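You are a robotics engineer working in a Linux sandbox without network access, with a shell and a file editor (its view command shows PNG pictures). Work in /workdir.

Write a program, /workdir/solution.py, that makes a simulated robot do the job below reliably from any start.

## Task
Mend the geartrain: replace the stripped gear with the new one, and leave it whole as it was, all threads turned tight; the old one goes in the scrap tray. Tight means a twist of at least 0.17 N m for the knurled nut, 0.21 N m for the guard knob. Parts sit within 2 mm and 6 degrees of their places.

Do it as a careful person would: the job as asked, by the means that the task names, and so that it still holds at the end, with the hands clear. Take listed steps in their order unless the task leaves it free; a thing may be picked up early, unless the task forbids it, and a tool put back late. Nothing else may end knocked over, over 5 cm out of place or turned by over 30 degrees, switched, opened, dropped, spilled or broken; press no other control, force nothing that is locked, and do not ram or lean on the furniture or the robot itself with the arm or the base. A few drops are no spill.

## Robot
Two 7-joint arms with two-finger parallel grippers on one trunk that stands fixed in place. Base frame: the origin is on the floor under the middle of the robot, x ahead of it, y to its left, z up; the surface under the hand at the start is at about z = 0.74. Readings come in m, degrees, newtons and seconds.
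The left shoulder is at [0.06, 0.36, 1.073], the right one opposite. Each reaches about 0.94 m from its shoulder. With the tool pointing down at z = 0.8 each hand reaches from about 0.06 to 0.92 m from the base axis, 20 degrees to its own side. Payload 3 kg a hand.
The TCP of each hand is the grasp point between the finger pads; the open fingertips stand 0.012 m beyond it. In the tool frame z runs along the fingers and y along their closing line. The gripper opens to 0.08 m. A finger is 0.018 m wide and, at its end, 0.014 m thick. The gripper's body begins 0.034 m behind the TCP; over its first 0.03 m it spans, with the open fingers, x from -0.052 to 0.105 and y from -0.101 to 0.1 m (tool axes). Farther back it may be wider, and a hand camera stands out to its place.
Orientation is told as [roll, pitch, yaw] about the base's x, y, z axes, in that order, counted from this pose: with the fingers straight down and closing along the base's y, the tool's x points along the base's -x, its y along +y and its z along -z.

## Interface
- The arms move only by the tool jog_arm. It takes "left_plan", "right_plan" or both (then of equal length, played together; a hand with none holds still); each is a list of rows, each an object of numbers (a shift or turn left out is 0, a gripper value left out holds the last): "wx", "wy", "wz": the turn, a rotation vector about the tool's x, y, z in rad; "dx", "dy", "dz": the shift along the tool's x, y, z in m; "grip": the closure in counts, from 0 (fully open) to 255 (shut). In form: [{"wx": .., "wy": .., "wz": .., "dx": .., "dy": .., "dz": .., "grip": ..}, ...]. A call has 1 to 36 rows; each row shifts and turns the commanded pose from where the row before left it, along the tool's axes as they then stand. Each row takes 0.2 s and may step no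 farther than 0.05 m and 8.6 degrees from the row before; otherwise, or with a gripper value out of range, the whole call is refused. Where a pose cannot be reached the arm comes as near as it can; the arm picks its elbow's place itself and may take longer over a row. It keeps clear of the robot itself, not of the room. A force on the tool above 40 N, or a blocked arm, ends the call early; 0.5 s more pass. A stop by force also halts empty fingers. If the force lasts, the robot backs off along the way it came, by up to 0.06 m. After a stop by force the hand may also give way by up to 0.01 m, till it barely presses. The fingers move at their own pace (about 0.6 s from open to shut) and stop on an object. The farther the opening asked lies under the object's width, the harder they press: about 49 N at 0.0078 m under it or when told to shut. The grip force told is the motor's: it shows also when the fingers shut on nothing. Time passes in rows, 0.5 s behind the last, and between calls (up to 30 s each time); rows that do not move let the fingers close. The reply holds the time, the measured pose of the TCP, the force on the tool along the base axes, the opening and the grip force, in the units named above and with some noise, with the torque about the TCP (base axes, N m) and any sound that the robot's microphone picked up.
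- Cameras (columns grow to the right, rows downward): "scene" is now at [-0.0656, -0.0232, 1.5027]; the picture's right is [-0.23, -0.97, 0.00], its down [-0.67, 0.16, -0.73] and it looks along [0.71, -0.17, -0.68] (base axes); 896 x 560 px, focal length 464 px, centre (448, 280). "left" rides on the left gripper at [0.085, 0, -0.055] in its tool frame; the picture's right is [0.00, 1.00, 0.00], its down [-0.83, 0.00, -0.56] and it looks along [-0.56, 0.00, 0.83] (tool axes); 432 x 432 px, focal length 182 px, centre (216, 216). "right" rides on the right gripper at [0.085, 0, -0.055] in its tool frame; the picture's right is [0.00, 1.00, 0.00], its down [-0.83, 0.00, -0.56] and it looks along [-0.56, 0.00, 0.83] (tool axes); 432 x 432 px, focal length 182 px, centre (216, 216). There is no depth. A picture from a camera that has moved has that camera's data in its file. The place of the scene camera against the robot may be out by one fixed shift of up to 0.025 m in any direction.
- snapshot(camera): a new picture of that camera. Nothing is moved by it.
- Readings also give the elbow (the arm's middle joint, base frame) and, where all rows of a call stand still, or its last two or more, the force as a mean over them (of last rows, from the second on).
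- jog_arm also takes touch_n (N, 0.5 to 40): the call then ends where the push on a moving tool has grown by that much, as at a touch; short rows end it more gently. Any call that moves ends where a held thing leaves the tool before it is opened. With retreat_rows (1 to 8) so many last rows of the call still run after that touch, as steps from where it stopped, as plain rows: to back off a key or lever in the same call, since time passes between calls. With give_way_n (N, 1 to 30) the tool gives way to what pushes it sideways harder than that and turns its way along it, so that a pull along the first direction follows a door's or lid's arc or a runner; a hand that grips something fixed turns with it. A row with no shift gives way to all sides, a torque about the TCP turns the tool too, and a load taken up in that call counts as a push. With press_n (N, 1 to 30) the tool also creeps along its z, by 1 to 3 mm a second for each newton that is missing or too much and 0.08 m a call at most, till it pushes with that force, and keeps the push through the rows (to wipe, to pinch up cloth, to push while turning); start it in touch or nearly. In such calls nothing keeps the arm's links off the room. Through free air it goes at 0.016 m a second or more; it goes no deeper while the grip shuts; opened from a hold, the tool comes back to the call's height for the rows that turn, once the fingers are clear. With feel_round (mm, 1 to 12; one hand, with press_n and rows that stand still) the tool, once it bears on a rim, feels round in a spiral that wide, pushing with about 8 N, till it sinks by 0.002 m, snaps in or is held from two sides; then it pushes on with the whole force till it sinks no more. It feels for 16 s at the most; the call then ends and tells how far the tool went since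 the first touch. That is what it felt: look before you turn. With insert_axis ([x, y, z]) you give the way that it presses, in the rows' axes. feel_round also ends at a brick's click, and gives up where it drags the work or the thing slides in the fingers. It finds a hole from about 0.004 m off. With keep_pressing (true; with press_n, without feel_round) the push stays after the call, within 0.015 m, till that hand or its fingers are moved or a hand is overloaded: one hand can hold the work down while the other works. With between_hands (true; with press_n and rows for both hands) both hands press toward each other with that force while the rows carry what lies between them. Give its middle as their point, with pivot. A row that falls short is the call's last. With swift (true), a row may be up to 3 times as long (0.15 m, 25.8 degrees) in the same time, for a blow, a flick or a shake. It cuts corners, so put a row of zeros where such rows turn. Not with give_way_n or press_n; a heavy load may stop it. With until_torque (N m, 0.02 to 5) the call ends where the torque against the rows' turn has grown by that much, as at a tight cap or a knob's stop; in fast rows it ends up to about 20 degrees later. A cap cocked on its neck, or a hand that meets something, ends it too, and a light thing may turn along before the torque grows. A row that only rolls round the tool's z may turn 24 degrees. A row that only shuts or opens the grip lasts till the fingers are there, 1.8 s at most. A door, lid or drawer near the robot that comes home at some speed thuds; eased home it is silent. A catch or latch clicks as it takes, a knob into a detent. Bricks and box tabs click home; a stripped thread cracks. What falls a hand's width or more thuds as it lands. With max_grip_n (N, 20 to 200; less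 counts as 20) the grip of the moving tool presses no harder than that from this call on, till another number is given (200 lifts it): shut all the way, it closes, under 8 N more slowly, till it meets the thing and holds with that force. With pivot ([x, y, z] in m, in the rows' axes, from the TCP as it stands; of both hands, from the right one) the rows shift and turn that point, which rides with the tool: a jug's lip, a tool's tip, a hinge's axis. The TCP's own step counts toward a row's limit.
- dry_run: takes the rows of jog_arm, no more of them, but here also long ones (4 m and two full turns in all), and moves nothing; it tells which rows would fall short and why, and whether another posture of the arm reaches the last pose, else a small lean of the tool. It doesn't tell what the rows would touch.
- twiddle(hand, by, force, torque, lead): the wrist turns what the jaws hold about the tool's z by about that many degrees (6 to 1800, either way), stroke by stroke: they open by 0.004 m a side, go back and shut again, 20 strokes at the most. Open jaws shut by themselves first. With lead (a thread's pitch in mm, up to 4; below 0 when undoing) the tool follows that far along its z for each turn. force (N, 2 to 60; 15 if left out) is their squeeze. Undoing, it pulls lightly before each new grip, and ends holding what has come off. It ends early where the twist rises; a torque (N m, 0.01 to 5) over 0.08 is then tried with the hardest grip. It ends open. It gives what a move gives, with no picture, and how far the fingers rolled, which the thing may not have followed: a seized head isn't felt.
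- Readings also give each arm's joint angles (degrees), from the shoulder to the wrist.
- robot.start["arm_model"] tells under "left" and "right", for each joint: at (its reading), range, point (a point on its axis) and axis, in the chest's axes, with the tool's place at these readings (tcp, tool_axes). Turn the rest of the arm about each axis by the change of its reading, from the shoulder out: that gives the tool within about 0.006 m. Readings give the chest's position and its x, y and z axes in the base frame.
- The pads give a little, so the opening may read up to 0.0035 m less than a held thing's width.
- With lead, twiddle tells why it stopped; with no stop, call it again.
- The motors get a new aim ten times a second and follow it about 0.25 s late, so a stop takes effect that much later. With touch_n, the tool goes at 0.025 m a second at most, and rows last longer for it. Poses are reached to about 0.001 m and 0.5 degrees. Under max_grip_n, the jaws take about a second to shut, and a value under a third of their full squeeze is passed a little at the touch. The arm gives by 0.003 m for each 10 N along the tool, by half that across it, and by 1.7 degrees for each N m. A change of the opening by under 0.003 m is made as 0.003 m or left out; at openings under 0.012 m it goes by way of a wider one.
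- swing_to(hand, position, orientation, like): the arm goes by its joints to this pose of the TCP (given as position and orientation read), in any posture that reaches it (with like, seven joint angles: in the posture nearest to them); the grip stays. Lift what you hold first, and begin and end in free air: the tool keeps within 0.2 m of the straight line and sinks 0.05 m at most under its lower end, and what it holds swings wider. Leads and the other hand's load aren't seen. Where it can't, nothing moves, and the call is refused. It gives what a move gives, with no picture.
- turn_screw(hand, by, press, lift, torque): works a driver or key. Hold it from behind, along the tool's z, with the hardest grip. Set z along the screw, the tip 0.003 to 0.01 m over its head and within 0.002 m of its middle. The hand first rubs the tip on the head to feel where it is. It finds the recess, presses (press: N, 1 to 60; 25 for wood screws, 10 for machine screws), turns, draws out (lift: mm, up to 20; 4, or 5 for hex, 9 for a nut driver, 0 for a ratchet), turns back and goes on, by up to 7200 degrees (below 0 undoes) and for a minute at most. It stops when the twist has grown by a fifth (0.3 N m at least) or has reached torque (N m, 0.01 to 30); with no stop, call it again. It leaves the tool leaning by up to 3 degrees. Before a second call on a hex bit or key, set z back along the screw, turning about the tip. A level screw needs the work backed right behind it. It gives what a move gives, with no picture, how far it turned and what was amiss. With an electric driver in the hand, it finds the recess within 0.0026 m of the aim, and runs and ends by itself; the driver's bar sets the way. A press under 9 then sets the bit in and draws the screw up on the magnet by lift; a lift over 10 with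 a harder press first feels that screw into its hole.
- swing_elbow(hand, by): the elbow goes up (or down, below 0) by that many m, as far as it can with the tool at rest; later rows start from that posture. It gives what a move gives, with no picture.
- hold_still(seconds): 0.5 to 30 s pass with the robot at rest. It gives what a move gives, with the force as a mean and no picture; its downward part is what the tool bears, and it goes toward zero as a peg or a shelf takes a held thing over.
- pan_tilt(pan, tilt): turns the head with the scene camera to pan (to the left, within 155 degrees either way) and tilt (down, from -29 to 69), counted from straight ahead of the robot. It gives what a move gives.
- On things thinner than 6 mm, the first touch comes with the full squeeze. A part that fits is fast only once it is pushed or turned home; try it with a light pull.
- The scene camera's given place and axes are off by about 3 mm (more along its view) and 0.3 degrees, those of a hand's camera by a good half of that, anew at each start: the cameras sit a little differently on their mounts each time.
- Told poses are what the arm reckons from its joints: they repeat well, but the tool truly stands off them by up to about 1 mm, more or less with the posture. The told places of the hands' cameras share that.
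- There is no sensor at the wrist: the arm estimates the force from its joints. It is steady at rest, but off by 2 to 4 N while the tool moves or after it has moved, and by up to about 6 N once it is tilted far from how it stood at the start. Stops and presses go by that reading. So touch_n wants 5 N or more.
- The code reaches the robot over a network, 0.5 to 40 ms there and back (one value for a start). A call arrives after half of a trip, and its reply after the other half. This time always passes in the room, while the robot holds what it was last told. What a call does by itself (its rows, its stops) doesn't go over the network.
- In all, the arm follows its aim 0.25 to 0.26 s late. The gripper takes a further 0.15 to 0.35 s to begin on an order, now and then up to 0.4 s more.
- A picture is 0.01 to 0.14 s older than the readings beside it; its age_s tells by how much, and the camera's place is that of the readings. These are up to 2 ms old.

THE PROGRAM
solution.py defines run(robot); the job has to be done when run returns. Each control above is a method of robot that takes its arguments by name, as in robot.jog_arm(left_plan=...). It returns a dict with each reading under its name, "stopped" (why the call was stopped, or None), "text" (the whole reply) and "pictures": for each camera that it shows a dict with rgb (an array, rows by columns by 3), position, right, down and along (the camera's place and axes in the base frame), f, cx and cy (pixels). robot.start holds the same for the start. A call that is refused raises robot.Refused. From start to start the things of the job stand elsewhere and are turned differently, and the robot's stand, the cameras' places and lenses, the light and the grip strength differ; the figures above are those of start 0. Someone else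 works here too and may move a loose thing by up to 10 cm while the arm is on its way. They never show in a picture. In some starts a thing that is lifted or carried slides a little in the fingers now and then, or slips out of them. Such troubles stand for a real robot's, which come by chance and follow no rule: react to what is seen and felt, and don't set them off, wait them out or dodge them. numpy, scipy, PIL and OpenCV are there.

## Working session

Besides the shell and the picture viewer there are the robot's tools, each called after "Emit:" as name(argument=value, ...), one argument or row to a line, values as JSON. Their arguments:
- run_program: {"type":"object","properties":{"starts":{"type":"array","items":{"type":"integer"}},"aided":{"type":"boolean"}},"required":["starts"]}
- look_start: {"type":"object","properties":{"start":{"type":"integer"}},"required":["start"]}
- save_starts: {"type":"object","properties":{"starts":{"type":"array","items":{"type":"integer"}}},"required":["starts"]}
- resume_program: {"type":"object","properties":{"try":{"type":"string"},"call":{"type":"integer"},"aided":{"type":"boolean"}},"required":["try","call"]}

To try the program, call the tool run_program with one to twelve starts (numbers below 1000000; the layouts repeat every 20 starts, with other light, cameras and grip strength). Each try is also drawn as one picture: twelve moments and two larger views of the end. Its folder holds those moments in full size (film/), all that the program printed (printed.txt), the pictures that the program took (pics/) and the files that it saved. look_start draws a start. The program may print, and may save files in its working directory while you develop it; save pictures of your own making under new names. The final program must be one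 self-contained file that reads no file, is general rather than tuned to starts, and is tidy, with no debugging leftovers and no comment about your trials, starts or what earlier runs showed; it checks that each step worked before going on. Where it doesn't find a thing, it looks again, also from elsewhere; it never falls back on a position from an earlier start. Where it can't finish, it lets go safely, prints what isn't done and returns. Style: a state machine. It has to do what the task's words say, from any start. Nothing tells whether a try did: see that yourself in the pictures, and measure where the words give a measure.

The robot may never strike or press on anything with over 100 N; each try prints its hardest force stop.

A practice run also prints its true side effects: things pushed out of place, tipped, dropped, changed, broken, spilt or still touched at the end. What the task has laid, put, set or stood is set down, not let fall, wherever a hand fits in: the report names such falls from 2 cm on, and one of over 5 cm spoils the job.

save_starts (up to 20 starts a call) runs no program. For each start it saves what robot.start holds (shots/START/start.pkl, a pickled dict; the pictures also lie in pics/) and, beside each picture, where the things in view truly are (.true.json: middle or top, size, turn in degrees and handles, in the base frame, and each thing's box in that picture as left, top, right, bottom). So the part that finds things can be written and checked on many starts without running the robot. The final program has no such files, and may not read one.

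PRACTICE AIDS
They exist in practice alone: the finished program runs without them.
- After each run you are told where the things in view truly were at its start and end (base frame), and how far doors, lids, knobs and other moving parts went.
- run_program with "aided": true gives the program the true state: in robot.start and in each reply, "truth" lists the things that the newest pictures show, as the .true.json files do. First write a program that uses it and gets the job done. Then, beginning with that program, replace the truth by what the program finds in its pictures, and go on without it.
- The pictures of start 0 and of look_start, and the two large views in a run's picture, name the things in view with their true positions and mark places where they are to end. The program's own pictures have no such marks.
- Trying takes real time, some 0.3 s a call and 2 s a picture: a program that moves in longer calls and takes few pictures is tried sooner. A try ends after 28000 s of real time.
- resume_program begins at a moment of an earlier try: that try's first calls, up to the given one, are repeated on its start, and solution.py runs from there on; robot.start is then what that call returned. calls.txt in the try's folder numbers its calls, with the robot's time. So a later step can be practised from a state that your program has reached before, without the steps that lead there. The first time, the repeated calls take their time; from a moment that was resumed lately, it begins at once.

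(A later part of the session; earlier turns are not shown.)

```bash
cd /workdir; sed -n 620,1180p solution.py
```

```text
    falls = np.maximum(0.0, hand_depths + 0.001 - depths)
    heights = depths + falls + axes[:, 2] @ held.centre
    costs = np.maximum(tilts - 25, 0) + 0.3 * tilts + 600 * heights + abs(slants) @ (0.4, 0.05)
    return [(costs[k], slants[k], depths[k] + falls[k]) for k in np.argsort(costs)[:30] if falls[k] < 0.012]


def calibrate(sightings, places, z):
    """Camera mount and feature places that best explain sightings (picture, feature number, pixel) on the level z."""
    def misfit(guess):
        mount, lift, features = guess[:6], guess[6], guess[7:].reshape(-1, 2)
        errors = [(View(picture, mount).on_level(pixel, z + lift) - features[k]) / (0.002 * (picture['position'][2] - z))
                  for picture, k, pixel in sightings]
        return np.r_[np.ravel(errors), mount[:3] / 0.003, mount[3:] / 0.004, lift / 0.0003]

    best = optimize.least_squares(misfit, np.r_[np.zeros(7), np.ravel(places)], x_scale=0.001, loss='soft_l1').x
    return best[:6], best[7:].reshape(-1, 2)


# --------------------------------------------------------------------------------------------------- arm

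def row(shift=(0, 0, 0), turn=(0, 0, 0)):
    return {key: float(value) for key, value in zip(('dx', 'dy', 'dz', 'wx', 'wy', 'wz'), (*shift, *turn))}


def grip_row(opening):
    return {**row(), 'grip': float(np.clip(255 * (1 - opening / FULL_OPENING), 0, 255))}


def twist_rows(clockwise, per_row=22.5):
    """Rows that roll the tool and follow the lead of the thread."""
    count = int(np.ceil(abs(clockwise) / per_row))
    return [row((0, 0, THREAD_PITCH * clockwise / 360 / count), (0, 0, np.radians(clockwise) / count))] * count


class Arm:
    """The right arm. Rows start from the commanded pose, so that pose is tracked as the aim."""

    def __init__(self, robot):
        self.robot = robot
        self.reading = robot.start
        self.load_width = None
        self.aim, self.aim_axes = self.position, self.axes
        picture = robot.start['pictures']['right']
        self.camera = np.array([picture['position'] - self.position, *(picture[key] for key in CAMERA_AXES)]) @ self.axes

    @property
    def position(self):
        return np.array(self.reading['right_position'], float)

    @property
    def axes(self):
        return read_axes(self.reading['right_orientation'])

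    @property
    def opening(self):
        return self.reading['right_gripper_width']

    @property
    def yaw(self):
        return attitude(self.aim[:2], self.aim_axes)[0]

    @property
    def slant(self):
        return attitude(self.aim[:2], self.aim_axes)[1]

    @property
    def squeezing(self):
        return self.reading['right_grip_force'] > 5

    def adopt(self, share=1.0):
        """Pull the aim toward the measured pose; right only while nothing loads the hand."""
        turn = Rotation.from_matrix(self.aim_axes.T @ self.axes).as_rotvec()
        self.aim = self.aim + share * (self.position - self.aim)
        self.aim_axes = self.aim_axes @ Rotation.from_rotvec(share ** 2 * turn).as_matrix()

    def note(self, reading):
        self.reading = reading
        if self.load_width and self.opening < max(self.load_width - 0.006, 0.0006):
            self.load_width = None
            self.adopt()
            raise Dropped('it slipped out of the fingers')

    def play(self, rows, **options):
        """Run the rows; tell whether something stopped them."""
        for first in range(0, len(rows), 36):
            plan = rows[first:first + 36]
            reading = self.robot.jog_arm(right_plan=plan, **options)
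            for step in plan:
                self.aim = self.aim + self.aim_axes @ [step['dx'], step['dy'], step['dz']]
                self.aim_axes = self.aim_axes @ Rotation.from_rotvec([step['wx'], step['wy'], step['wz']]).as_matrix()
            self.note(reading)
            if reading['stopped'] or 'feel_round' in options:
                self.adopt()
                return bool(reading['stopped'])
            if 'press_n' in options:
                self.aim[2] = self.position[2]
        return False

    def waypoint(self, xy, z, yaw=None):
        return np.r_[xy, z, self.yaw if yaw is None else yaw, self.slant]

    def rows_through(self, waypoints, step):
        """Rows that lead the aim through waypoints (x, y, z, yaw, roll, pitch) in straight lines."""
        rows, position, axes = [], self.aim, self.aim_axes
        for start, goal in itertools.pairwise([self.waypoint(position[:2], position[2]), *waypoints]):
            count = int(max(distance(start[:3], goal[:3]) / step, distance(start[3:], goal[3:]) / 8)) + 1
            for point in np.linspace(start, goal, count + 1)[1:]:
                turn = Rotation.from_matrix(axes.T @ tool_axes(point[:2], point[3], point[4:])).as_rotvec()
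                pieces = int(np.degrees(np.linalg.norm(turn)) / 8.4) + 1
                for _ in range(pieces):
                    rows.append(row((point[:3] - position) @ axes / pieces, turn / pieces))
                    axes = axes @ Rotation.from_rotvec(turn / pieces).as_matrix()
                position = point[:3]
        return rows

    def follow(self, waypoints, step=0.025, **options):
        """Go through free air."""
        stopped = self.play(self.rows_through(waypoints, step), **options)
        if stopped or distance(self.position, self.aim) > 0.005:
            self.adopt()
            raise Trouble('the hand did not get where it was going')
        self.adopt(0.5)

    def move(self, xy, z, yaw=None, **options):
        self.follow([self.waypoint(xy, z, yaw)], **options)

    def shift(self, xy, z, step=0.004, **options):
        """Go a short way, maybe in touch with something; tell whether that stopped the hand."""
        return self.play(self.rows_through([self.waypoint(xy, z)], step), **options)

    def feel_down(self, z, touch_n=7):
        """Sink till the hand touches, at most to a little under z; tell how far above z it stands."""
        if self.aim[2] > z + 0.012 and self.shift(self.aim[:2], z + 0.008, touch_n=touch_n):
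            return self.position[2] - z
        self.shift(self.aim[:2], z - 0.005, step=0.0012, touch_n=touch_n)
        return self.position[2] - z

    def roll_to(self, yaw):
        """Spin the open hand about its own axis."""
        rows = [{**step, 'dz': 0.0} for step in twist_rows(self.yaw - yaw)] if abs(self.yaw - yaw) > 1 else []
        if self.play(rows):
            raise Trouble('the wrist was stopped')
        self.adopt(0.5)

    def open(self, opening):
        self.load_width = None
        self.play([grip_row(opening)])

    def shut(self):
        self.play([grip_row(0)])

    def comes_along(self, lift):
        """Pull gently at the gripped part; if its thread holds it, give way again."""
        start = self.position[2]
        self.play([row((0, 0, -lift / 2))] * 2 + [row()])
        if self.position[2] - start > 0.4 * lift:
            return True
        self.shift(self.aim[:2], start)
        return False

    def picture(self):
        """A picture from the hand, with the camera placed by the pose of the tool that it rides on."""
        self.note(self.robot.hold_still(seconds=0.5))
        picture = self.robot.snapshot(camera='right')['pictures']['right']
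        place, *axes = self.camera @ self.axes.T
        return {**picture, 'position': self.position + place, **dict(zip(CAMERA_AXES, axes))}

    def rest_left_hand(self):
        way = (LEFT_HAND_REST - np.array(self.reading['left_position'])) @ read_axes(self.reading['left_orientation'])
        count = int(np.linalg.norm(way) / 0.04) + 1
        self.note(self.robot.jog_arm(left_plan=[row(way / count)] * count))


# ------------------------------------------------------------------------------------------------- bench

@dataclass(eq=False)
class Part:
    """A part, its place on the geartrain (home), and where it is now; `foot` counts from the table."""
    name: str
    kind: Kind
    home: np.ndarray
    xy: np.ndarray
    foot: float
    angle: float = 0.0
    mounted: bool = False
    held: bool = False
    rusty: bool = False

    def points(self, table):
        foot = table + self.foot
        if self.kind is GUARD:
            return np.vstack([slab(self.xy, self.angle, GUARD_HALF, foot + GUARD.height),
                              slab(self.xy, self.angle, HANDLE_HALF, foot + HANDLE_TOP)])
        if self.kind is GEAR:
            return np.vstack([disc(self.xy, GEAR.radius, foot + TEETH_TOP), disc(self.xy, GEAR.rim, foot + GEAR.height)])
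        return disc(self.xy, self.kind.radius, foot + self.kind.height)

    def pose(self, table):
        axes = Rotation.from_euler('z', self.angle, degrees=True).as_matrix()
        return Pose(np.r_[self.xy, table + self.foot + self.kind.height / 2], axes)

    def has_colour(self, rgb):
        if self.kind is NUT:
            return yellowness(rgb) > 0.2
        if self.rusty:
            return 0.1 < redness(rgb) < 0.62 and yellowness(rgb) < 0.4
        return abs(redness(rgb)) < 0.15 and abs(yellowness(rgb)) < 0.3

    def fits_ring(self, view, xy, z):
        """Whether the ring that shows at xy can be this part's top face."""
        kind = self.kind
        if kind is GEAR and find_teeth(view, xy, z - GEAR.height + TEETH_TOP, TEETH)[1] < (0.12 if self.rusty else 0.25):
            return False
        return self.has_colour(view.colour(xy, np.linspace(kind.bore, kind.rim, 7)[2:5], z))

    def fits_pose(self, views, pose):
        """Whether the body that shows in that pose can be this part: the knobs are black, collar and new gear bright."""
        colour, brightness = body_colour(views, self.kind, pose)
        return self.has_colour(colour) and (self.kind is NUT or self.rusty or (brightness < 0.42) == (self.kind is KNOB))


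def inside(xy, centre, angle, half):
    return bool(np.all(abs(np.array([unit(angle), unit(angle + 90)]) @ (xy - centre)) < half))


class Bench:
    """What is known of the table and the things on it."""
    CELL = 0.002

    def __init__(self, knob_places):
        self.table = TABLE_GUESS
        self.parts = []
        self.shafts = []
        self.tray = None
        self.set_posts(knob_places)
        self.cells = grid(self.centre, 0.45, self.CELL)
        self.bare = np.zeros(self.cells.shape[:2], bool)
        self.seen = np.zeros(self.cells.shape[:2], bool)
        self.clutter = np.empty((0, 3))
        self.strays = np.empty((0, 2))

    def set_posts(self, places):
        self.posts = sorted(places, key=lambda xy: xy[1])
        self.centre = np.mean(self.posts, axis=0)
        self.angle = bearing(self.posts[1] - self.posts[0])
        self.facing = self.angle - 90

    def at(self, left, front):
        return placed((left, front), self.centre, self.angle)

    def local(self, xy):
        """How far a place lies to the left and in front of the geartrain's middle."""
        return np.array([unit(self.angle), unit(self.angle + 90)]) @ (xy - self.centre)

    def index(self, xy):
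        """The cells in which places lie."""
        steps = np.round((xy - self.cells[0, 0]) / self.CELL).astype(int).clip(0, len(self.cells) - 1)
        return steps[..., 0], steps[..., 1]

    def by_lane(self, start, goal):
        """Corners of the way for a carried part, which keeps it over bare table as long as can be."""
        if distance(start, goal) < 0.04:
            return [start, goal]
        return [start, self.at(self.local(start)[0], LANE), self.at(self.local(goal)[0], LANE), goal]

    def add_view(self, view):
        bare, seen = bare_table(view, self.cells, self.table)
        self.bare |= bare
        self.seen |= seen

    def finish_map(self):
        """Keep the one large bare patch, and take what stands behind the geartrain for tall."""
        labels, _ = ndimage.label(ndimage.binary_opening(self.bare, iterations=2))
        self.bare = labels == np.bincount(labels.ravel())[1:].argmax() + 1
        by_gear = np.linalg.norm(self.cells - self.parts[-1].xy, axis=-1) < 0.06
        self.bare = ~large_patches(~self.bare, np.where(by_gear, 1800, 15))
        covered = ~self.bare & ((self.cells - self.centre) @ unit(self.facing) > 0.07)
        for xy, radius in [(self.tray[0], 0.09)] + [(part.xy, 0.05) for part in self.parts]:
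            covered &= np.linalg.norm(self.cells - xy, axis=-1) > radius
        tops = np.minimum(2 * self.CELL * ndimage.distance_transform_edt(covered), 0.16)
        self.clutter = np.dstack([self.cells, tops])[::4, ::4][(covered & self.seen)[::4, ::4]]

    def obstacles(self, apart_from=None):
        """Points on top of everything that the hand could meet, apart from one part."""
        table = self.table
        things = [self.clutter + (0, 0, table), slab(self.centre, self.angle, PLATE_HALF, table + PLATE_TOP)]
        things += [disc(post, 0.008, table + POST_TOP) for post in self.posts]
        for xy, count in self.shafts:
            things.append(disc(xy, NUT.radius, table + SEAT[NUT] + NUT.height))
            things.append(disc(xy, (count + 2) * PITCH_RADIUS_PER_TOOTH, table + SEAT[GEAR] + TEETH_TOP))
        things += [disc(part.home, 0.007, table + SHAFT_TOP) for part in self.parts if part.kind is NUT]
        if not self.shafts:
            things.append(slab(self.centre, self.angle, (0.08, 0.03), table + SEAT[NUT] + NUT.height))
        if self.tray:
            box = slab(*self.tray, TRAY_HALF, table + TRAY_TOP)
            things.append(box[[not inside(point[:2], *self.tray, np.subtract(TRAY_HALF, 0.006)) for point in box]])
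        things += [part.points(table) for part in self.parts if not part.held and part is not apart_from]
        return np.vstack(things)

    def highest(self, xy, reach, apart_from):
        """The top of the highest thing within reach of a place."""
        obstacles = self.obstacles(apart_from)
        return np.max(obstacles[np.linalg.norm(obstacles[:, :2] - xy, axis=1) < reach, 2], initial=self.table)

    def safe_heights(self, places, axes, points):
        """For each place and its tool axes, the lowest height at which points that ride on the tool clear everything."""
        tops, obstacles = np.full(self.bare.shape, self.table + TRAY_TOP), self.obstacles()
        np.maximum.at(tops, self.index(obstacles[:, :2]), obstacles[:, 2])
        tops = ndimage.maximum_filter(tops, 17)
        swept = points @ np.transpose(axes, (0, 2, 1))
        return (tops[self.index(swept[..., :2] + places[:, None])] - swept[..., 2]).max(1) + 0.009

    def turning_place(self, xy):
        """The place nearest to xy over which the upright hand can turn all round."""
        left, front = self.local(xy)
        outward = self.at(left, max(front, BACK_LINE + 0.14)) - SHOULDER
        return SHOULDER + outward * min(1.0, (REACH - 0.03) / np.linalg.norm(outward))

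    def known_middles(self, apart_from):
        """Places at which round things other than the given part stand."""
        middles = [part.pose(self.table).centre for part in self.parts if part.kind is not GUARD and part is not apart_from]
        shafts = [xy for xy, _ in self.shafts] or [self.at(left, 0) for left in np.arange(-0.07, 0.07, 0.007)]
        return np.array(middles + [np.r_[xy, self.table + z] for xy in shafts + self.posts for z in np.arange(0.024, 0.06, 0.005)])

    def tiles(self, place, apart_from):
        """Middles of the cubes round a place in which the middle of a lost part can lie."""
        return np.array([np.r_[xy, z] for xy in grid(place, 2 * TILE, TILE).reshape(-1, 2)
                         for z in np.arange(self.table + 0.012 + PLATE_TOP * inside(xy, self.centre, self.angle, PLATE_HALF),
                                            self.highest(xy, 0.035, apart_from) + 0.04, TILE)])

    def suspects(self, views, part, near):
        """Places where a lost round part may lie: first what newly covers the table, then the things on it."""
        shown = [bare_table(view, self.cells, self.table) for view in views]
        covered = np.sum([seen for _, seen in shown], axis=0) >= 2
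        covered &= self.bare & ~np.any([large_patches(bare, 750) for bare, _ in shown], axis=0)
        loose = [other for other in self.parts if other is not part and not other.mounted]
        covered &= self.room_about([other.points(0) for other in loose] + [slab(*self.tray, TRAY_HALF, 0)]) > 0.008
        self.strays = self.cells[large_patches(ndimage.binary_opening(covered, np.ones((3, 3))), 20)]
        places, left = [], self.strays
        while len(left):
            first = left[np.linalg.norm(left - near, axis=1).argmin()]
            places.append(left[np.linalg.norm(left - first, axis=1) < 0.05].mean(0))
            left = left[np.linalg.norm(left - places[-1], axis=1) > 0.04]
        things = [self.at(aside, 0) for aside in (-0.09, 0, 0.09)] + [self.tray[0]]
        things += [other.xy + aside * unit(other.angle) for other in loose
                   for aside in ((-0.08, 0, 0.08) if other.kind is GUARD else (0,))]
        ranked = [(distance(xy, near) + 0.12 * (k >= len(places)), xy) for k, xy in enumerate(places + things)]
        return [xy for rank, xy in sorted(ranked, key=lambda pair: pair[0]) if rank < 0.3]

    def room_about(self, things, free=None):
        """For each cell, how far it lies from the points of the things, and from cells that are not free."""
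        free = np.ones_like(self.bare) if free is None else free.copy()
        for points in things:
            free[self.index(points[:, :2])] = False
        return ndimage.distance_transform_edt(free) * self.CELL

    def best_yaw(self, part, xy, z, opening, yaws=None):
        """The yaw that leaves the hand most room with its TCP at xy, z, and that room."""
        obstacles = self.obstacles(part)
        reach = np.linalg.norm(obstacles[:, :2] - xy, axis=1)
        obstacles = np.minimum(obstacles[(reach > part.kind.radius + 0.001) & (reach < 0.16)], (np.inf, np.inf, z + 0.06))
        low, high = wrist_range(xy)
        yaws = [yaw for yaw in (np.arange(-180, 240, 5.0) if yaws is None else yaws) if low <= yaw <= high]
        rooms = [min(0.012, clearance(obstacles, np.r_[xy, z], tool_axes(xy, yaw), opening)) if len(obstacles) else 0.012
                 for yaw in yaws]
        return max(zip(yaws, rooms), key=lambda pair: pair[1] - 2e-5 * abs(pair[0] - self.facing - 10))

    def free_spots(self, part, near, taken, margin):
        """Places with that much bare table round the part, from which it can be picked up again: (xy, yaw), nearest first."""
        loose = [other.points(0) for other in self.parts if not other.held and not other.mounted and other is not part]
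        room = self.room_about(loose + [slab(*self.tray, TRAY_HALF, 0), self.strays, *taken], self.bare)
        line = np.linspace(-0.088, 0.088, 9) if part.kind is GUARD else np.zeros(1)
        spots = [self.at(left, front) for left in np.arange(-0.32, 0.25, 0.01) for front in np.arange(0.09, 0.26, 0.005)]
        for spot in sorted(spots, key=lambda xy: distance(xy, near) + 0.2 * (self.local(xy)[1] < LANE + 0.05)):
            if room[self.index(spot + np.outer(line, unit(self.angle)))].min() > margin and not lean_at(spot):
                yaws = [self.angle] if part.kind is GUARD else None
                yaw, gap = self.best_yaw(part, spot, self.table + part.kind.hold, part.kind.width + 0.022, yaws)
                if gap > 0.006:
                    yield spot, yaw

    def free_spot(self, part, near, taken=()):
        for spot in self.free_spots(part, near, taken, 0.039):
            return spot
        raise GiveUp(f'there is no free place for the {part.name}')

    def columns(self, xy, apart_from):
        """The obstacles round xy, with points down their sides, for a hand that comes at a slant."""
        tops = self.obstacles(apart_from)
        reach = np.linalg.norm(tops[:, :2] - xy, axis=1)
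        points = np.vstack([tops[reach < 0.25]] + [tops[reach < 0.08] - depth * UP for depth in np.arange(0.012, 0.1, 0.012)])
        return points[points[:, 2] > self.table]

    def in_reach(self, position, axes, strain):
        """Whether the arm can take the pose without leaning toward what stands behind the geartrain."""
        wrist = position - WRIST_LENGTH * axes[:, 2]
        return (wrist_strain(position[:2], axes) <= strain and distance(wrist, (*SHOULDER, SHOULDER_HEIGHT)) < REACH + 0.01
                and self.local(wrist[:2])[1] > min(-0.08, self.local(position[:2])[1] - 0.01))

    def plan_grip(self, part, pose, failed):
        """A grip (position, axes, width) that clears the things round the part and lets it be stood up best."""
        obstacles = np.vstack([self.columns(pose.centre[:2], part), pose.points(part.kind)])
        choices = []
        for middle, line, width, skew in grips(part.kind, pose, self.facing):
            down = frames_about(line, -UP)[:, 0]
            for pitch in range(-35, 56, 5):
                axes = np.c_[np.cross(line, down), line, down] @ Rotation.from_euler('y', pitch, degrees=True).as_matrix()
                ways = self.in_reach(middle, axes, 35) and releases(part.kind, pose.seen_from(middle - 0.006 * axes[:, 2], axes))
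                if not ways:
                    continue
                cost = ways[0][0] + 0.15 * abs(pitch) + 30 * abs(line[2]) + 0.3 * wrist_strain(middle[:2], axes)
                cost += 300 * max(0.0, skew - 0.08) + 25 * sum(np.trace(axes.T @ other) > 2.9 for other in failed)
                lowest = self.table + 0.001 + depth_below(hand_points(width + GRIP_ROOM), axes)
                for aside, back in itertools.product((0, -0.004, 0.004), (0, 0.004, 0.007, 0.0098)):
                    position = middle + axes @ (aside, 0, -back)
                    if position[2] > lowest:
                        choices.append((cost + 1500 * abs(aside) + 1e5 * back ** 2, position, axes, width))
        best, best_cost = None, np.inf
        for cost, position, axes, width in sorted(choices, key=lambda choice: choice[0]):
            if cost > best_cost:
                break
            room = clearance(obstacles, position, axes, width + GRIP_ROOM, width + 0.002)
            cost += 8000 * max(0.0, 0.005 - room)
            if room > -0.002 and cost < best_cost:
                best, best_cost = (position, axes, width), cost
        if best is None:
            raise GiveUp(f'the {part.name} lies where the fingers cannot get at it')
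        return best

    def plan_release(self, part, held, near, taken):
        """Position and axes with which to let go of a part that lies in the hand as `held`."""
        for (_, slant, height), margin in itertools.product(releases(part.kind, held), (0.065, 0.039)):
            for spot, _ in itertools.islice(self.free_spots(part, near, taken, margin), 0, 60, 6):
                obstacles, choices = self.columns(spot, part), []
                for yaw in self.angle + np.arange(-180, 180, 15):
                    axes = tool_axes(spot, yaw, slant)
                    position = np.r_[spot - (axes @ held.centre)[:2], self.table + height]
                    in_line = part.kind is not GUARD or abs((axes @ held.axes)[:2, 0] @ unit(self.facing)) < 0.14
                    if in_line and self.in_reach(position, axes, 0):
                        choices.append((clearance(obstacles, position, axes, FULL_OPENING), position, axes))
                room, position, axes = max(choices, key=lambda choice: choice[0], default=(0, None, None))
                if room > 0.008:
                    return position, axes
        raise GiveUp(f'there is no room to stand the {part.name} up')


# ----------------------------------------------------------------------------------------- state machine

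class State(Enum):
    SURVEY = auto()
    MAP = auto()
    MEASURE = auto()
    NEXT = auto()
    IDENTIFY = auto()
    FETCH = auto()
    SEARCH = auto()
    SEIZE = auto()
    STAND = auto()
    UNSCREW = auto()
    PICK = auto()
    PARK = auto()
    SCRAP = auto()
    FIT = auto()
    TIGHTEN = auto()
    RECOVER = auto()
    INSPECT = auto()
    DONE = auto()


ERRANDS = [('right knob', State.PARK), ('left knob', State.PARK), ('guard', State.PARK), ('nut', State.PARK),
           ('collar', State.PARK), ('stripped gear', State.SCRAP), ('new gear', State.FIT), ('collar', State.FIT),
           ('nut', State.FIT), ('guard', State.FIT), ('right knob', State.FIT), ('left knob', State.FIT)]
MOST_TROUBLES = 14
SURE_SCORE, LEAST_SCORE = 0.8, 0.62
TIGHT_TORQUE = 0.33


class Job:
    """Each state is a method that does one step, checks it, and names the next state."""

    def __init__(self, robot):
        self.robot = robot
        self.arm = Arm(robot)
        self.mount, self.white = np.zeros(6), np.ones(3)
        self.bench = None
        self.errands = list(ERRANDS)
        self.part = None
        self.troubles = 0
        self.blocked_spots = []
        self.guard_spot = None
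        self.mesh_angle = 0.0
        self.in_hand = None
        self.offset, self.turn = np.zeros(3), 0.0
        self.turned = 0.0
        self.pose, self.grasp, self.askew = None, None, False
        self.top_side = UP
        self.failed_grips, self.false_places = [], []

    def run(self):
        state = State.SURVEY
        try:
            while state is not State.DONE:
                try:
                    state = getattr(self, state.name.lower())()
                except (Trouble, self.robot.Refused) as trouble:
                    state = self.after(trouble, state)
        except Exception as reason:
            self.stand_down()
            left = ', '.join(f'{goal.name.lower()} the {name}' for name, goal in self.errands)
            print(f'Stopped, because {reason}. Not done: {left or "the last check"}.')
        else:
            print('The geartrain is mended and the stripped gear is in the scrap tray.')

    def after(self, trouble, state):
        """The state to go on with after a trouble."""
        subject = f'the {self.part.name}' if self.part else 'the geartrain'
        print(f'{state.name.capitalize()} {subject}: {trouble}.')
        if isinstance(trouble, Dropped):
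            self.part.held, self.part.xy, self.part.foot, self.top_side = False, self.arm.position[:2], 0.0, UP
        self.count_trouble()
        return State.RECOVER if self.part else state

    def count_trouble(self):
        self.troubles += 1
        if self.troubles > MOST_TROUBLES:
            raise GiveUp('the trouble does not end')

    # -- looking and moving

    def named(self, name):
        return next((part for part in self.bench.parts if part.name == name), None)

    def look(self, rows=ROWS_ABOVE_FINGERS):
        return View(self.arm.picture(), self.mount, self.white, rows)

    def top(self, part, foot=None):
        return self.bench.table + (part.foot if foot is None else foot) + part.kind.height

    def grip_height(self, part, foot=None):
        return self.bench.table + (part.foot if foot is None else foot) + part.kind.hold

    def travel(self, xy, yaw, z=0.0, slant=UPRIGHT, headroom=0.0):
        """Go over the things on the table to xy, no higher than need be, and end at z or the lowest safe height."""
        arm, bench = self.arm, self.bench
        loaded = bool(self.part and self.part.held)
        corners = np.array(bench.by_lane(arm.aim[:2], xy) if loaded else [arm.aim[:2], xy])
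        lengths = np.r_[0, np.linalg.norm(np.diff(corners, axis=0), axis=1).cumsum()]
        first, last = np.r_[arm.yaw, arm.slant], np.r_[yaw, slant]
        count = int(max(lengths[-1] / 0.015, distance(first, last) / 7.5)) + 2
        places = np.column_stack([np.interp(np.linspace(0, lengths[-1], count), lengths, axis) for axis in corners.T])
        turns = np.linspace(first, last, count)
        points = np.vstack([hand_points(arm.opening)] + ([self.grasp.points(self.part.kind)] if loaded else []))
        axes = [tool_axes(place, turn[0], turn[1:]) for place, turn in zip(places, turns)]
        safe = bench.safe_heights(places, axes, points) + headroom
        heights = np.maximum(ndimage.maximum_filter1d(safe, 3), 0 if loaded else np.linspace(arm.aim[2], z, count))
        heights = (heights - 0.012 * abs(np.subtract.outer(np.arange(count), np.arange(count)))).max(axis=1)
        heights[0] = max(heights[0], arm.aim[2])
        arm.follow([*np.c_[places, heights, turns], np.r_[xy, max(z, safe[-1]), last]])

    def look_over(self, xy, height, turn=0.0):
        """A view from over a place; the way there leaves room for a lost part that lies on top of something."""
        self.travel(xy, np.clip(self.bench.facing + turn, *wrist_range(xy)), self.bench.table + height, headroom=0.02)
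```

```bash
cd /workdir; sed -n 1180,1802p solution.py | head -c 29500
```

```text
        self.travel(xy, np.clip(self.bench.facing + turn, *wrist_range(xy)), self.bench.table + height, headroom=0.02)
        return self.look()

    def look_round(self, xy, height, count):
        """Views of a place from all the sides that the wrist allows."""
        bench = self.bench
        place = bench.turning_place(xy)
        yaws = np.linspace(*wrist_range(place), count)
        height += min(distance(place, xy) / 2, 0.04)
        return [self.look_over(place - 0.02 * unit(yaw), height, yaw - bench.facing)
                for yaw in (yaws if self.arm.yaw < yaws.mean() else yaws[::-1])]

    def ring_near(self, view, kind, xy, z, reach=0.008, least=0.3):
        rings = find_rings(view, kind, xy, z, reach, least)
        return fit_ring(view, kind, rings[0][1], z) if rings else None

    def spot_part(self, view, part, reach):
        """The best sighting (score, xy) of an upright, loose part within reach of where it was, or None."""
        z = self.top(part)
        others = [view.on_level(view.pixel(np.r_[other.xy, self.top(other)]), z)
                  for other in self.bench.parts if other is not part and other.kind is not GUARD]
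        for score, xy in find_rings(view, part.kind, part.xy, z, reach):
            if all(distance(other, xy) > 0.008 for other in others) and part.fits_ring(view, xy, z):
                return score, fit_ring(view, part.kind, xy, z)
        return None

    def sight(self, part):
        """Look at the loose part under the hand and note exactly where it is; tell whether it shows."""
        if part.kind is GUARD:
            found = fit_guard(self.look(), part.xy, part.angle, self.top(part))
            if found:
                part.xy, part.angle = found[:2]
            return bool(found)
        view = self.look(ROWS_ABOVE_PALM)
        found = self.spot_part(view, part, 0.02)
        if found:
            part.xy = found[1]
            if part.kind is GEAR:
                part.angle = find_teeth(view, part.xy, self.bench.table + part.foot + TEETH_TOP, TEETH)[0]
        return bool(found)

    def likely_places(self, near):
        """Look down on the table round `near`, note what has been moved there, and tell where the lost part may be."""
        bench, part, guard = self.bench, self.part, self.named('guard')
        views = self.look_round(near, 0.21, 3)
        for view in views:
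            self.note_tray(view, near)
        if part is guard:
            return [middle for middle, _ in yellow_patches(views, near, bench.table + 0.03)]
        for view in views:
            found = not guard.mounted and find_box(view, yellowness, 0.2, GUARD_HALF, near, self.top(guard), 0.006)
            if found:
                guard.xy, guard.angle = found
        return bench.suspects(views, part, near)

    def examine(self, place):
        """Look closely at a place; give the poses in which the lost part seems to lie there."""
        bench, part = self.bench, self.part
        if part.kind is GUARD:
            views, z = self.look_round(place, 0.19, 4), bench.table + 0.03
            return [find_guard_pose(views, np.r_[middle, z], angle) for middle, angle in yellow_patches(views, place, z)[:1]]
        views = self.look_round(place, max(0.075, bench.highest(place, 0.06, part) - bench.table + 0.055), 4)
        known = np.vstack([bench.known_middles(part), *self.false_places])
        poses = find_round_poses(views, part.kind, bench.tiles(place, part), known, bench.table)
        return [pose for pose in poses if bench.local(pose.centre[:2])[1] > BACK_LINE and part.fits_pose(views, pose)]

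    def find_part(self):
        """The pose of the lost part: a sure one at once, a doubtful one only when its surroundings show no better."""
        def merit(pose):
            return pose.score + 0.08 * pose.flat - 0.2 * distance(pose.centre[:2], part.xy)

        bench, part = self.bench, self.part
        left, front = bench.local(part.xy)
        areas = [bench.at(left, np.clip(front, 0.03, 0.16))] + [bench.at(aside, 0.08) for aside in (-0.36, -0.18, 0, 0.18)]
        examined, poses = [], []
        for area in sorted(areas, key=lambda xy: distance(xy, areas[0])):
            for place in self.likely_places(area):
                if bench.local(place)[1] > BACK_LINE and all(distance(place, other) > 0.025 for other in examined):
                    examined.append(place)
                    poses = sorted(poses + self.examine(place), key=merit, reverse=True)
                    if poses and merit(poses[0]) > SURE_SCORE:
                        return poses[0]
            if poses and merit(poses[0]) > LEAST_SCORE:
                return poses[0]
        raise GiveUp(f'the {part.name} is nowhere to be seen')

    def viewpoints(self, near):
        """Places and hand turns to look from: first round `near`, then all along the table."""
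        bench = self.bench
        left, front = bench.local(near)
        close = [(bench.at(left + aside, max(front, -0.02)), turn) for aside, turn in ((0, 0), (-0.09, 50), (0.09, -40))]
        far = [(bench.at(aside, ahead), 0) for ahead in (0.1, -0.02) for aside in (-0.38, -0.19, 0, 0.17)]
        return close + sorted(far, key=lambda viewpoint: distance(viewpoint[0], near))

    def find_tray(self, near):
        for xy, turn in self.viewpoints(near):
            if self.note_tray(self.look_over(xy - 0.03 * unit(bearing(xy - SHOULDER)), 0.2, turn), near):
                return
        raise GiveUp('the scrap tray is nowhere to be seen')

    def note_tray(self, view, near):
        tray = find_box(view, redness, 0.65, TRAY_HALF, near, self.bench.table + TRAY_TOP, 0.009)
        self.bench.tray = tray or self.bench.tray
        return bool(tray)

    # -- holding a part

    def seen_in_hand(self):
        """How the held part shows in the hand, as lengths that change when it slides; None if it does not show."""
        arm, part = self.arm, self.part
        view = self.look(ROWS_ABOVE_FINGERS if part.kind is GUARD else ROWS_ABOVE_PALM)
        expected = arm.position + arm.axes @ (0, 0, part.kind.hold - part.kind.height)
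        if part.kind is GUARD:
            found = fit_guard(view, expected[:2], arm.yaw, expected[2])
            return found and np.array([(found[0] - expected[:2]) @ unit(arm.yaw), found[2]])
        xy = self.ring_near(view, part.kind, expected[:2], expected[2], 0.014, least=0.2)
        return None if xy is None else np.array([(xy - expected[:2]) @ unit(arm.yaw), 0.0])

    def take_hold(self):
        """Note that the part is in the hand, and how it sits there."""
        arm, part = self.arm, self.part
        arm.load_width = arm.opening
        part.held, part.mounted, self.askew = True, False, False
        self.grasp = part.pose(self.bench.table).seen_from(arm.position, arm.axes)
        self.offset = np.r_[(part.xy - arm.position[:2]) @ unit(arm.yaw), 0, 0]
        self.turn = wrap(part.angle - arm.yaw, 180)

    def check_hold(self):
        now = self.seen_in_hand()
        if self.in_hand is not None and (self.troubles < 3 if now is None else abs(now - self.in_hand).max() > 0.002):
            raise Trouble('it slid in the fingers')

    def let_go(self, xy, foot, wider=0.012):
        arm, part = self.arm, self.part
        arm.open(part.kind.width + wider)
        arm.adopt()
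        part.held, part.xy, part.foot, part.angle = False, xy, foot, arm.yaw + self.turn
        arm.move(arm.aim[:2], arm.aim[2] + 0.03, step=0.01)

    def centre_on(self, part):
        """Bring the open fingers back round a part on its thread."""
        if distance(self.arm.aim, np.r_[part.home, self.grip_height(part)]) > 0.0007:
            self.arm.shift(part.home, self.grip_height(part))

    def finish_errand(self):
        self.errands.pop(0)
        self.part, self.troubles, self.top_side = None, 0, UP
        self.failed_grips, self.false_places = [], []
        return State.NEXT

    # -- states

    def survey(self):
        """Find the geartrain: roughly with the head, then by its two knobs with the hand."""
        arm = self.arm
        arm.rest_left_hand()
        for pan in (None, 0, -30, 25):
            if pan is not None:
                self.robot.pan_tilt(pan=pan, tilt=45)
            scene = View(self.robot.snapshot(camera='scene')['pictures']['scene'])
            scene.white = balanced(scene, (0.65, -0.1), 0.2, TABLE_GUESS)
            for guess in geartrain_guesses(scene, TABLE_GUESS):
                for back, aside in ((0.09, 0.0), (0.04, -0.06)):
                    arm.move(guess - (back, -aside), TABLE_GUESS + 0.26, 0, step=0.04)
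                    view = self.look()
                    z = TABLE_GUESS + SEAT[KNOB] + KNOB.height
                    rings = find_rings(view, KNOB, guess, z, 0.16, least=0.35)
                    pairs = [(a[0] + b[0], a[1], b[1]) for k, a in enumerate(rings) for b in rings[:k]
                             if abs(distance(a[1], b[1]) - 2 * POST_OFFSET) < 0.01]
                    if pairs:
                        self.bench = Bench(max(pairs, key=lambda pair: pair[0])[1:])
                        self.white = balanced(view, self.bench.at(0, 0.1), 0.2, TABLE_GUESS)
                        return State.MAP
        raise GiveUp('the geartrain is nowhere to be seen')

    def map(self):
        """Find the tray, the new gear and the free parts of the table."""
        bench = self.bench
        bench.parts = [Part(name, KNOB, post, post, SEAT[KNOB], mounted=True)
                       for name, post in zip(('right knob', 'left knob'), bench.posts)]
        bench.parts.append(Part('guard', GUARD, bench.centre, bench.centre, SEAT[GUARD], bench.angle, mounted=True))
        gear = Part('new gear', GEAR, None, bench.centre, 0.0)
        sightings = []
        for left, front in ((0, 0.09), (0.17, 0.07), (-0.2, 0.07), (-0.36, 0.03), (-0.17, -0.02), (0.15, -0.02)):
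            gear.xy = bench.at(left, front)
            view = self.look_over(gear.xy, 0.25)
            bench.add_view(view)
            self.note_tray(view, gear.xy)
            sightings += filter(None, [self.spot_part(view, gear, 0.22)])
            if left < 0 and sightings:
                break
        if not sightings:
            raise GiveUp('the new gear is nowhere to be seen')
        _, gear.xy = max(sightings, key=lambda sighting: sighting[0])
        bench.parts.append(gear)
        if not bench.tray:
            self.find_tray(bench.at(0.25, 0))
        bench.finish_map()
        return State.MEASURE

    def measure(self):
        """Feel the height of the table; fix the posts and the camera's mount from views of the knobs."""
        arm, bench = self.arm, self.bench
        right, left, guard = bench.parts[:3]
        spot, yaw = bench.free_spot(right, bench.at(0.08, 0.1))
        self.travel(spot, yaw)
        arm.open(0.02)
        touches = []
        while len(touches) < 2 or abs(touches[-1] - touches[-2]) > 0.001:
            if len(touches) == 5:
                raise Trouble('the table could not be felt')
            arm.feel_down(min(touches, default=TABLE_GUESS + FINGER_TIP) - 0.001, touch_n=6)
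            touches.append(arm.position[2])
            arm.move(spot, arm.aim[2] + 0.005)
        bench.table = np.mean(touches[-2:]) - FINGER_TIP
        arm.move(spot, bench.table + 0.06)
        arm.open(0.06)

        z, sightings = self.top(right), []
        for number, knob in ((1, left), (0, right)):
            low, high = wrist_range(knob.xy)
            close = self.grip_height(knob) + 0.03
            poses = [(knob.xy + 0.02 * unit(bench.facing), bench.facing, close + 0.07)]
            poses += [(knob.xy, yaw, close) for yaw in (high, (low + high) / 2, low)]
            for xy, yaw, height in poses:
                self.travel(xy, yaw, height)
                view = self.look(ROWS_ABOVE_PALM)
                found = self.ring_near(view, KNOB, knob.xy, z, 0.018)
                if found is not None:
                    sightings.append((view.picture, number, view.pixel(np.r_[found, z])))
        if len(sightings) < 6:
            raise Trouble('the knobs did not show well')
        self.mount, posts = calibrate(sightings, bench.posts, z)
        bench.set_posts(posts)
        for part, home in zip((right, left, guard), (*bench.posts, bench.centre)):
            part.home = part.xy = home
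        guard.angle = bench.angle
        self.guard_spot = bench.free_spot(guard, bench.at(0, PARKING_ROW))[0]
        return State.NEXT

    def next(self):
        if not self.errands:
            return State.INSPECT
        self.part = self.named(self.errands[0][0])
        return State.FETCH if self.part else State.IDENTIFY

    def identify(self):
        """With the guard off, find the shafts, and which of them bears the rusty, stripped gear."""
        bench = self.bench
        z = bench.table + SEAT[NUT] + NUT.height
        view = self.look_over(bench.centre + 0.01 * self.troubles * unit(bench.facing), 0.14)
        nuts = [fit_ring(view, NUT, xy, z) for _, xy in find_rings(view, NUT, bench.centre, z, 0.08, least=0.35)
                if abs(bench.local(xy)[1]) < 0.005]
        rust = [redness(view.colour(xy, (0.017, 0.019), bench.table + SEAT[GEAR] + TEETH_TOP)) for xy in nuts]
        if len(nuts) != 3 or max(rust) < 0.12:
            raise Trouble('the stripped gear did not show')
        rough = nuts.pop(int(np.argmax(rust)))
        sightings = []
        low, high = wrist_range(rough)
        for yaw in (low + 180, low + 90, low):
            self.travel(rough, yaw, z + 0.032)
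            sightings.append(self.ring_near(self.look(ROWS_ABOVE_PALM), NUT, rough, z, 0.004))
        shaft = np.mean([xy for xy in sightings if xy is not None] or [rough], axis=0)
        bench.shafts = [(xy, 2 * round((distance(xy, rough) / PITCH_RADIUS_PER_TOOTH - TEETH) / 2)) for xy in nuts]
        bench.parts += [Part(name, kind, shaft, shaft, SEAT[kind], mounted=True, rusty=kind is GEAR)
                        for name, kind in (('nut', NUT), ('collar', COLLAR), ('stripped gear', GEAR))]
        self.named('new gear').home = shaft
        return State.NEXT

    def fetch(self):
        part = self.part
        if part.kind is GEAR and not part.rusty:
            self.read_mesh()
        return State.UNSCREW if part.mounted and part.kind in (NUT, KNOB) else State.PICK

    def read_mesh(self):
        """Work out from the teeth of the two neighbours how the new gear has to be turned."""
        bench, home = self.bench, self.part.home
        view = self.look_over(home + 0.03 * unit(bench.facing), 0.12)
        wave = 0
        for xy, count in bench.shafts:
            tooth, plain = find_teeth(view, xy, bench.table + SEAT[GEAR] + TEETH_TOP, count)
            toward = bearing(xy - home)
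            wave += plain * np.exp(1j * np.radians(180 - (tooth - toward - 180) * count + toward * TEETH))
        self.mesh_angle = np.degrees(np.angle(wave)) / TEETH

    def search(self):
        """Find a part that is not where it was, and choose how to take it from where it lies."""
        bench, part = self.bench, self.part
        kind = part.kind
        self.arm.open(FULL_OPENING)
        pose = self.find_part()
        alike_both_ways = len(kind.drums) == 1
        self.pose = pose = pose.flipped() if alike_both_ways and pose.axes[:, 2] @ self.top_side < 0 else pose
        part.xy, part.angle = pose.centre[:2], bearing(pose.axes[:, 0])
        part.foot = pose.centre[2] - kind.height / 2 - bench.table
        bench.strays = bench.strays[np.linalg.norm(bench.strays - part.xy, axis=1) > kind.radius + 0.025]
        if part.rusty and part.foot < TRAY_TOP - 0.003 and inside(part.xy, *bench.tray, np.subtract(TRAY_HALF, 0.015)):
            return self.finish_errand()
        if pose.tilt < 12 and self.troubles % 4 != 3:
            play = 0.007 if kind is GUARD else 0.003
            if kind not in (NUT, KNOB) and distance(part.xy, part.home) < 0.004 and abs(part.foot - SEAT[kind]) < play:
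                part.xy, part.foot, part.angle, part.mounted = part.home, SEAT[kind], bench.angle, True
                return State.FETCH
            if abs(part.foot) < play:
                part.foot = 0.0
                if self.pick_yaw(part)[1] > 0.002:
                    return State.PICK
        return State.SEIZE

    def seize(self):
        """Take a part that lies askew or in a tight corner, with the hand slanted as need be."""
        arm, part = self.arm, self.part
        position, axes, width = self.bench.plan_grip(part, self.pose, self.failed_grips)
        self.failed_grips.append(axes)
        start = position - 0.025 * axes[:, 2]
        yaw, slant = attitude(position[:2], axes)
        arm.open(width + GRIP_ROOM)
        self.travel(start[:2], yaw, self.pose.points(part.kind)[:, 2].max() + 0.04, slant)
        arm.move(start[:2], start[2], step=0.005, touch_n=12)
        arm.shift(position[:2], position[2], step=0.003, touch_n=9)
        if distance(arm.position, position) > 0.004:
            raise Trouble('the fingers do not get round it')
        arm.shut()
        if not (0.001 if part.kind is GUARD else 0.005) < arm.opening < width + 0.005:
            self.doubt_pose('the fingers did not close on it')
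        self.grasp, arm.load_width = self.pose.seen_from(arm.position, arm.axes), arm.opening
        if arm.shift(arm.aim[:2], arm.aim[2] + 0.025, touch_n=15):
            self.doubt_pose('it is caught')
        part.held = self.askew = True
        self.failed_grips.pop()
        return State.STAND

    def doubt_pose(self, trouble):
        """Raise the trouble; unless the part showed plainly, something else was taken for it."""
        if self.pose.score < SURE_SCORE:
            self.false_places.append(self.pose.centre)
        raise Trouble(trouble)

    def stand(self):
        """Set the seized part down on a roomy place, as upright as the hand allows, to be looked at anew."""
        arm, bench, part = self.arm, self.bench, self.part
        near = bench.at(bench.local(arm.aim[:2])[0], LANE + 0.06)
        position, axes = bench.plan_release(part, self.grasp, near, self.blocked_spots)
        spot, (yaw, slant) = position[:2], attitude(position[:2], axes)
        self.blocked_spots.append(disc(spot, 0.001, 0))
        self.travel(spot, yaw, slant=slant)
        self.blocked_spots.pop()
        for _ in range(3):
            if arm.feel_down(position[2] + 0.002, touch_n=9) < 0.003:
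                break
        arm.open(arm.opening + 0.016)
        arm.adopt()
        part.held, part.xy, part.foot, self.top_side = False, spot, 0.0, axes @ self.grasp.axes[:, 2]
        arm.move(spot, arm.aim[2] + 0.06, step=0.01)
        self.count_trouble()
        return State.SEARCH

    def unscrew(self):
        arm, part = self.arm, self.part
        low, high = wrist_range(part.home)
        opening, thread_end = part.kind.width + 0.011, SEAT[part.kind] + THREAD_LENGTH
        self.travel(part.home, low, self.grip_height(part) + 0.03)
        arm.open(opening)
        arm.move(part.home, self.grip_height(part), step=0.005, touch_n=15)
        for _ in range(16):
            arm.play([grip_row(0)] + twist_rows(low - high))
            if abs(arm.opening - part.kind.width) > 0.003:
                raise Trouble('it is not between the fingers')
            part.foot = min(thread_end, part.foot + (high - low) / 360 * THREAD_PITCH)
            if part.foot > thread_end - THREAD_PITCH and arm.comes_along(0.0036):
                arm.adopt()
                self.take_hold()
                return self.lift_off(0.008)
            arm.open(opening)
            arm.roll_to(low)
            self.centre_on(part)
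        raise Trouble('it does not come off its thread')

    def pick_opening(self, part):
        return part.kind.width + (0.012 if part.mounted else 0.022)

    def pick_yaw(self, part):
        """The yaw with which to take an upright part, and the room that it leaves the hand."""
        yaws = wrap(part.angle, 180) + np.array([-180, 0, 180]) if part.kind is GUARD else None
        return self.bench.best_yaw(part, part.xy, self.grip_height(part), self.pick_opening(part), yaws)

    def pick(self):
        """Take a part that is not screwed on; a loose one is watched until the fingers are just above it."""
        arm, part = self.arm, self.part
        kind, z = part.kind, self.grip_height(part)
        arm.open(self.pick_opening(part))
        self.travel(part.xy, self.pick_yaw(part)[0], z + 0.05)
        if not part.mounted:
            for _ in range(5):
                before = part.xy
                if not self.sight(part):
                    raise Trouble('it is not where it was')
                yaw, room = self.pick_yaw(part)
                if room <= 0:
                    raise Trouble('there is no room for the upright hand')
                if distance(before, part.xy) > 0.004 or abs(yaw - arm.yaw) > 20:
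                    self.travel(part.xy, yaw, z + 0.05)
                elif arm.aim[2] > z + 0.035 or distance(before, part.xy) > 0.0015:
                    arm.move(part.xy, z + 0.028, yaw, step=0.005, touch_n=12)
                else:
                    break
            else:
                raise Trouble('it does not keep still')
        arm.move(part.xy, z, step=0.005, touch_n=12)
        arm.shut()
        if abs(arm.opening - kind.width) > 0.0018:
            raise Trouble('the fingers did not close on it')
        rise = {GEAR: 0.028, COLLAR: 0.022, GUARD: 0.019}[kind] if part.mounted else 0.006
        self.take_hold()
        return self.lift_off(rise)

    def lift_off(self, rise):
        """Draw the gripped part straight up, and go on to what the errand wants done with it."""
        arm = self.arm
        self.in_hand = self.seen_in_hand()
        if arm.shift(arm.aim[:2], arm.aim[2] + rise):
            raise Trouble('it is caught')
        return self.errands[0][1]

    def park(self):
        """Set the held part down on a free place."""
        arm, bench, part = self.arm, self.bench, self.part
        taken = list(self.blocked_spots)
        if part.kind is not GUARD and self.named('guard').mounted:
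            taken.append(slab(self.guard_spot, bench.angle, GUARD_HALF, 0))
        near = self.guard_spot if part.kind is GUARD else bench.at(bench.local(arm.aim[:2])[0], PARKING_ROW)
        spot, yaw = bench.free_spot(part, near, taken)
        self.travel(spot, yaw)
        z = self.grip_height(part, 0.0)
        gap = arm.feel_down(z)
        if gap > 0.003:
            gap = arm.feel_down(z)
        if gap > 0.004 + 0.006 * self.troubles:
            self.blocked_spots.append(disc(spot, 0.015, 0))
            raise Trouble('something lies where it was to be set down')
        self.let_go(spot, 0.0, wider=0.022)
        if not self.sight(part):
            raise Trouble('it is not where it was set down')
        return self.finish_errand() if self.errands[0][1] is State.PARK else State.FETCH

    def scrap(self):
        """Set the stripped gear down in the tray."""
        arm, bench, part = self.arm, self.bench, self.part
        for _ in range(3):
            centre, angle = bench.tray
            choices = []
            for nudge in ((0, 0), (-1, 0), (1, 0), (0, -0.6), (0, 0.6)):
                xy = placed(0.012 * np.array(nudge), centre, angle) - GEAR.hold * lean_at(centre) * unit(bearing(centre - SHOULDER))
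                z = self.grip_height(part, TRAY_FLOOR) + GEAR.radius * np.sin(lean_at(xy))
                yaw, room = bench.best_yaw(part, xy, z, GEAR.width + 0.01)
                choices.append((min(room, 0.006) - 0.001 * any(nudge), xy, z, yaw))
            _, xy, z, yaw = max(choices, key=lambda choice: choice[0])
            self.travel(xy + 0.012 * unit(yaw), yaw, bench.table + 0.105)
            if not self.note_tray(self.look(), centre):
                self.find_tray(centre)
            if distance(bench.tray[0], centre) < 0.008:
                break
        else:
            raise Trouble('the tray does not keep still')
        self.travel(xy, yaw)
        if arm.feel_down(z) > 0.004 and arm.feel_down(z) > 0.008:
            raise Trouble('it did not reach the floor of the tray')
        self.let_go(bench.tray[0], TRAY_FLOOR, wider=0.01)
        if not self.is_scrapped():
            raise Trouble('it does not show in the tray')
        return self.finish_errand()

    def is_scrapped(self):
        bench, gear = self.bench, self.named('stripped gear')
        for height, turn in ((0.13, 20), (0.17, -20), (0.15, 60)):
            view = self.look_over(bench.tray[0], height, turn)
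            self.note_tray(view, bench.tray[0])
            found = self.ring_near(view, GEAR, bench.tray[0], self.top(gear, TRAY_FLOOR), 0.04)
            if found is not None and inside(found, *bench.tray, np.subtract(TRAY_HALF, 0.02)):
                gear.xy = found
                return True
        return False

    def fit(self):
        """Lower the held part onto its shaft or posts."""
        arm, bench, part = self.arm, self.bench, self.part
        kind = part.kind
        threaded = kind in (NUT, KNOB)
        z = self.grip_height(part, SEAT[kind] + THREAD_LENGTH * threaded)
        if threaded:
            yaw = wrist_range(part.home)[1]
        elif kind is GUARD:
            yaw = bench.angle
        else:
            yaws = self.mesh_angle - self.turn + np.arange(-20, 21) * 360 / TEETH if kind is GEAR else None
            yaw = bench.best_yaw(part, part.home, z, kind.width + 0.012, yaws)[0]
        xy = part.home - self.offset[0] * unit(yaw)
        tip = POST_TOP if kind in (GUARD, KNOB) else SHAFT_TOP
        self.travel(xy, yaw)
        arm.move(xy, self.grip_height(part, tip + 0.007))
        self.check_hold()
        for _ in range(4):
            gap = arm.feel_down(z)
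            if gap < -0.0035 and kind is NUT:
                self.grasp, self.askew = self.grasp.flipped(), True
                raise Trouble('it slides over its thread, so it has to be turned over')
            if gap > 0.0013 and kind is GEAR and gap < TEETH_TOP + 0.003:
                arm.play(self.rocking_rows(), press_n=5)
            elif gap > 0.0013:
                arm.play([row()] * 2, press_n=9, feel_round=4)
            if arm.position[2] - z < 0.003:
                break
        else:
            raise Trouble('it does not go down to its seat')
        if threaded:
            return self.start_thread()
        self.let_go(part.home, SEAT[kind])
        part.mounted = True
        return self.finish_errand()

    @staticmethod
    def rocking_rows():
        rock = row(turn=(0, 0, np.radians(2)))
        back = row(turn=(0, 0, np.radians(-2)))
        return [rock] * 4 + [back] * 8 + [rock] * 4

    def start_thread(self):
        """Turn the part under light pressure until a pull shows that the thread holds it."""
        arm, part = self.arm, self.part
        low, high = wrist_range(part.home)
        for _ in range(3):
            arm.play([{**step, 'dz': 0.0} for step in twist_rows(arm.yaw - low)], press_n=6)
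            if not arm.comes_along(0.004):
                arm.open(part.kind.width + 0.011)
                arm.adopt()
                part.held, part.mounted, part.xy, part.foot = False, True, part.home, SEAT[part.kind] + THREAD_LENGTH
                self.turned = high - low
                return State.TIGHTEN
            arm.move(part.home - self.offset[0] * unit(high), arm.aim[2] + 0.004, high)
            arm.feel_down(self.grip_height(part, SEAT[part.kind] + THREAD_LENGTH))
            arm.play([row()] * 2, press_n=9, feel_round=4)
        raise Trouble('its thread does not take')

    def tighten(self):
        """Run the part down its thread stroke by stroke, until it stands a firm twist."""
        arm, part = self.arm, self.part
        kind = part.kind
        low, high = wrist_range(part.home)
        whole = 360 * THREAD_LENGTH / THREAD_PITCH
        while True:
            if self.turned > whole + 900:
                raise Trouble('it does not get tight')
            arm.open(kind.width + 0.011)
            arm.roll_to(high)
            part.foot = SEAT[kind] + THREAD_LENGTH * max(0.0, 1 - self.turned / whole)
            self.centre_on(part)
            rows = twist_rows(high - low - 30)
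            if self.turned < whole - 700:
                arm.play([grip_row(0)] + twist_rows(high - low))
                self.turned += high - arm.yaw
                continue
            arm.shut()
            stopped = arm.play(rows, until_torque=TIGHT_TORQUE)
            self.turned += max(high - arm.yaw, 45)
            if stopped and self.stands_twist():
                break
        self.let_go(part.home, SEAT[kind])
        if not self.sits_home(part):
            raise Trouble('it is tight, but not down on its seat')
        return self.finish_errand()

    def stands_twist(self):
        """Whether two slow twists in a row, each from a fresh grip, reach the torque at once."""
        arm, part = self.arm, self.part
        for _ in range(2):
            arm.open(part.kind.width + 0.011)
            arm.adopt()
            arm.shut()
            if not arm.play([row(turn=(0, 0, np.radians(2.5)))] * 8, until_torque=TIGHT_TORQUE):
                return False
        return True

    def sits_home(self, part):
        found = self.ring_near(self.look(ROWS_ABOVE_PALM), part.kind, part.home, self.top(part, SEAT[part.kind]))
        return found is not None an
```

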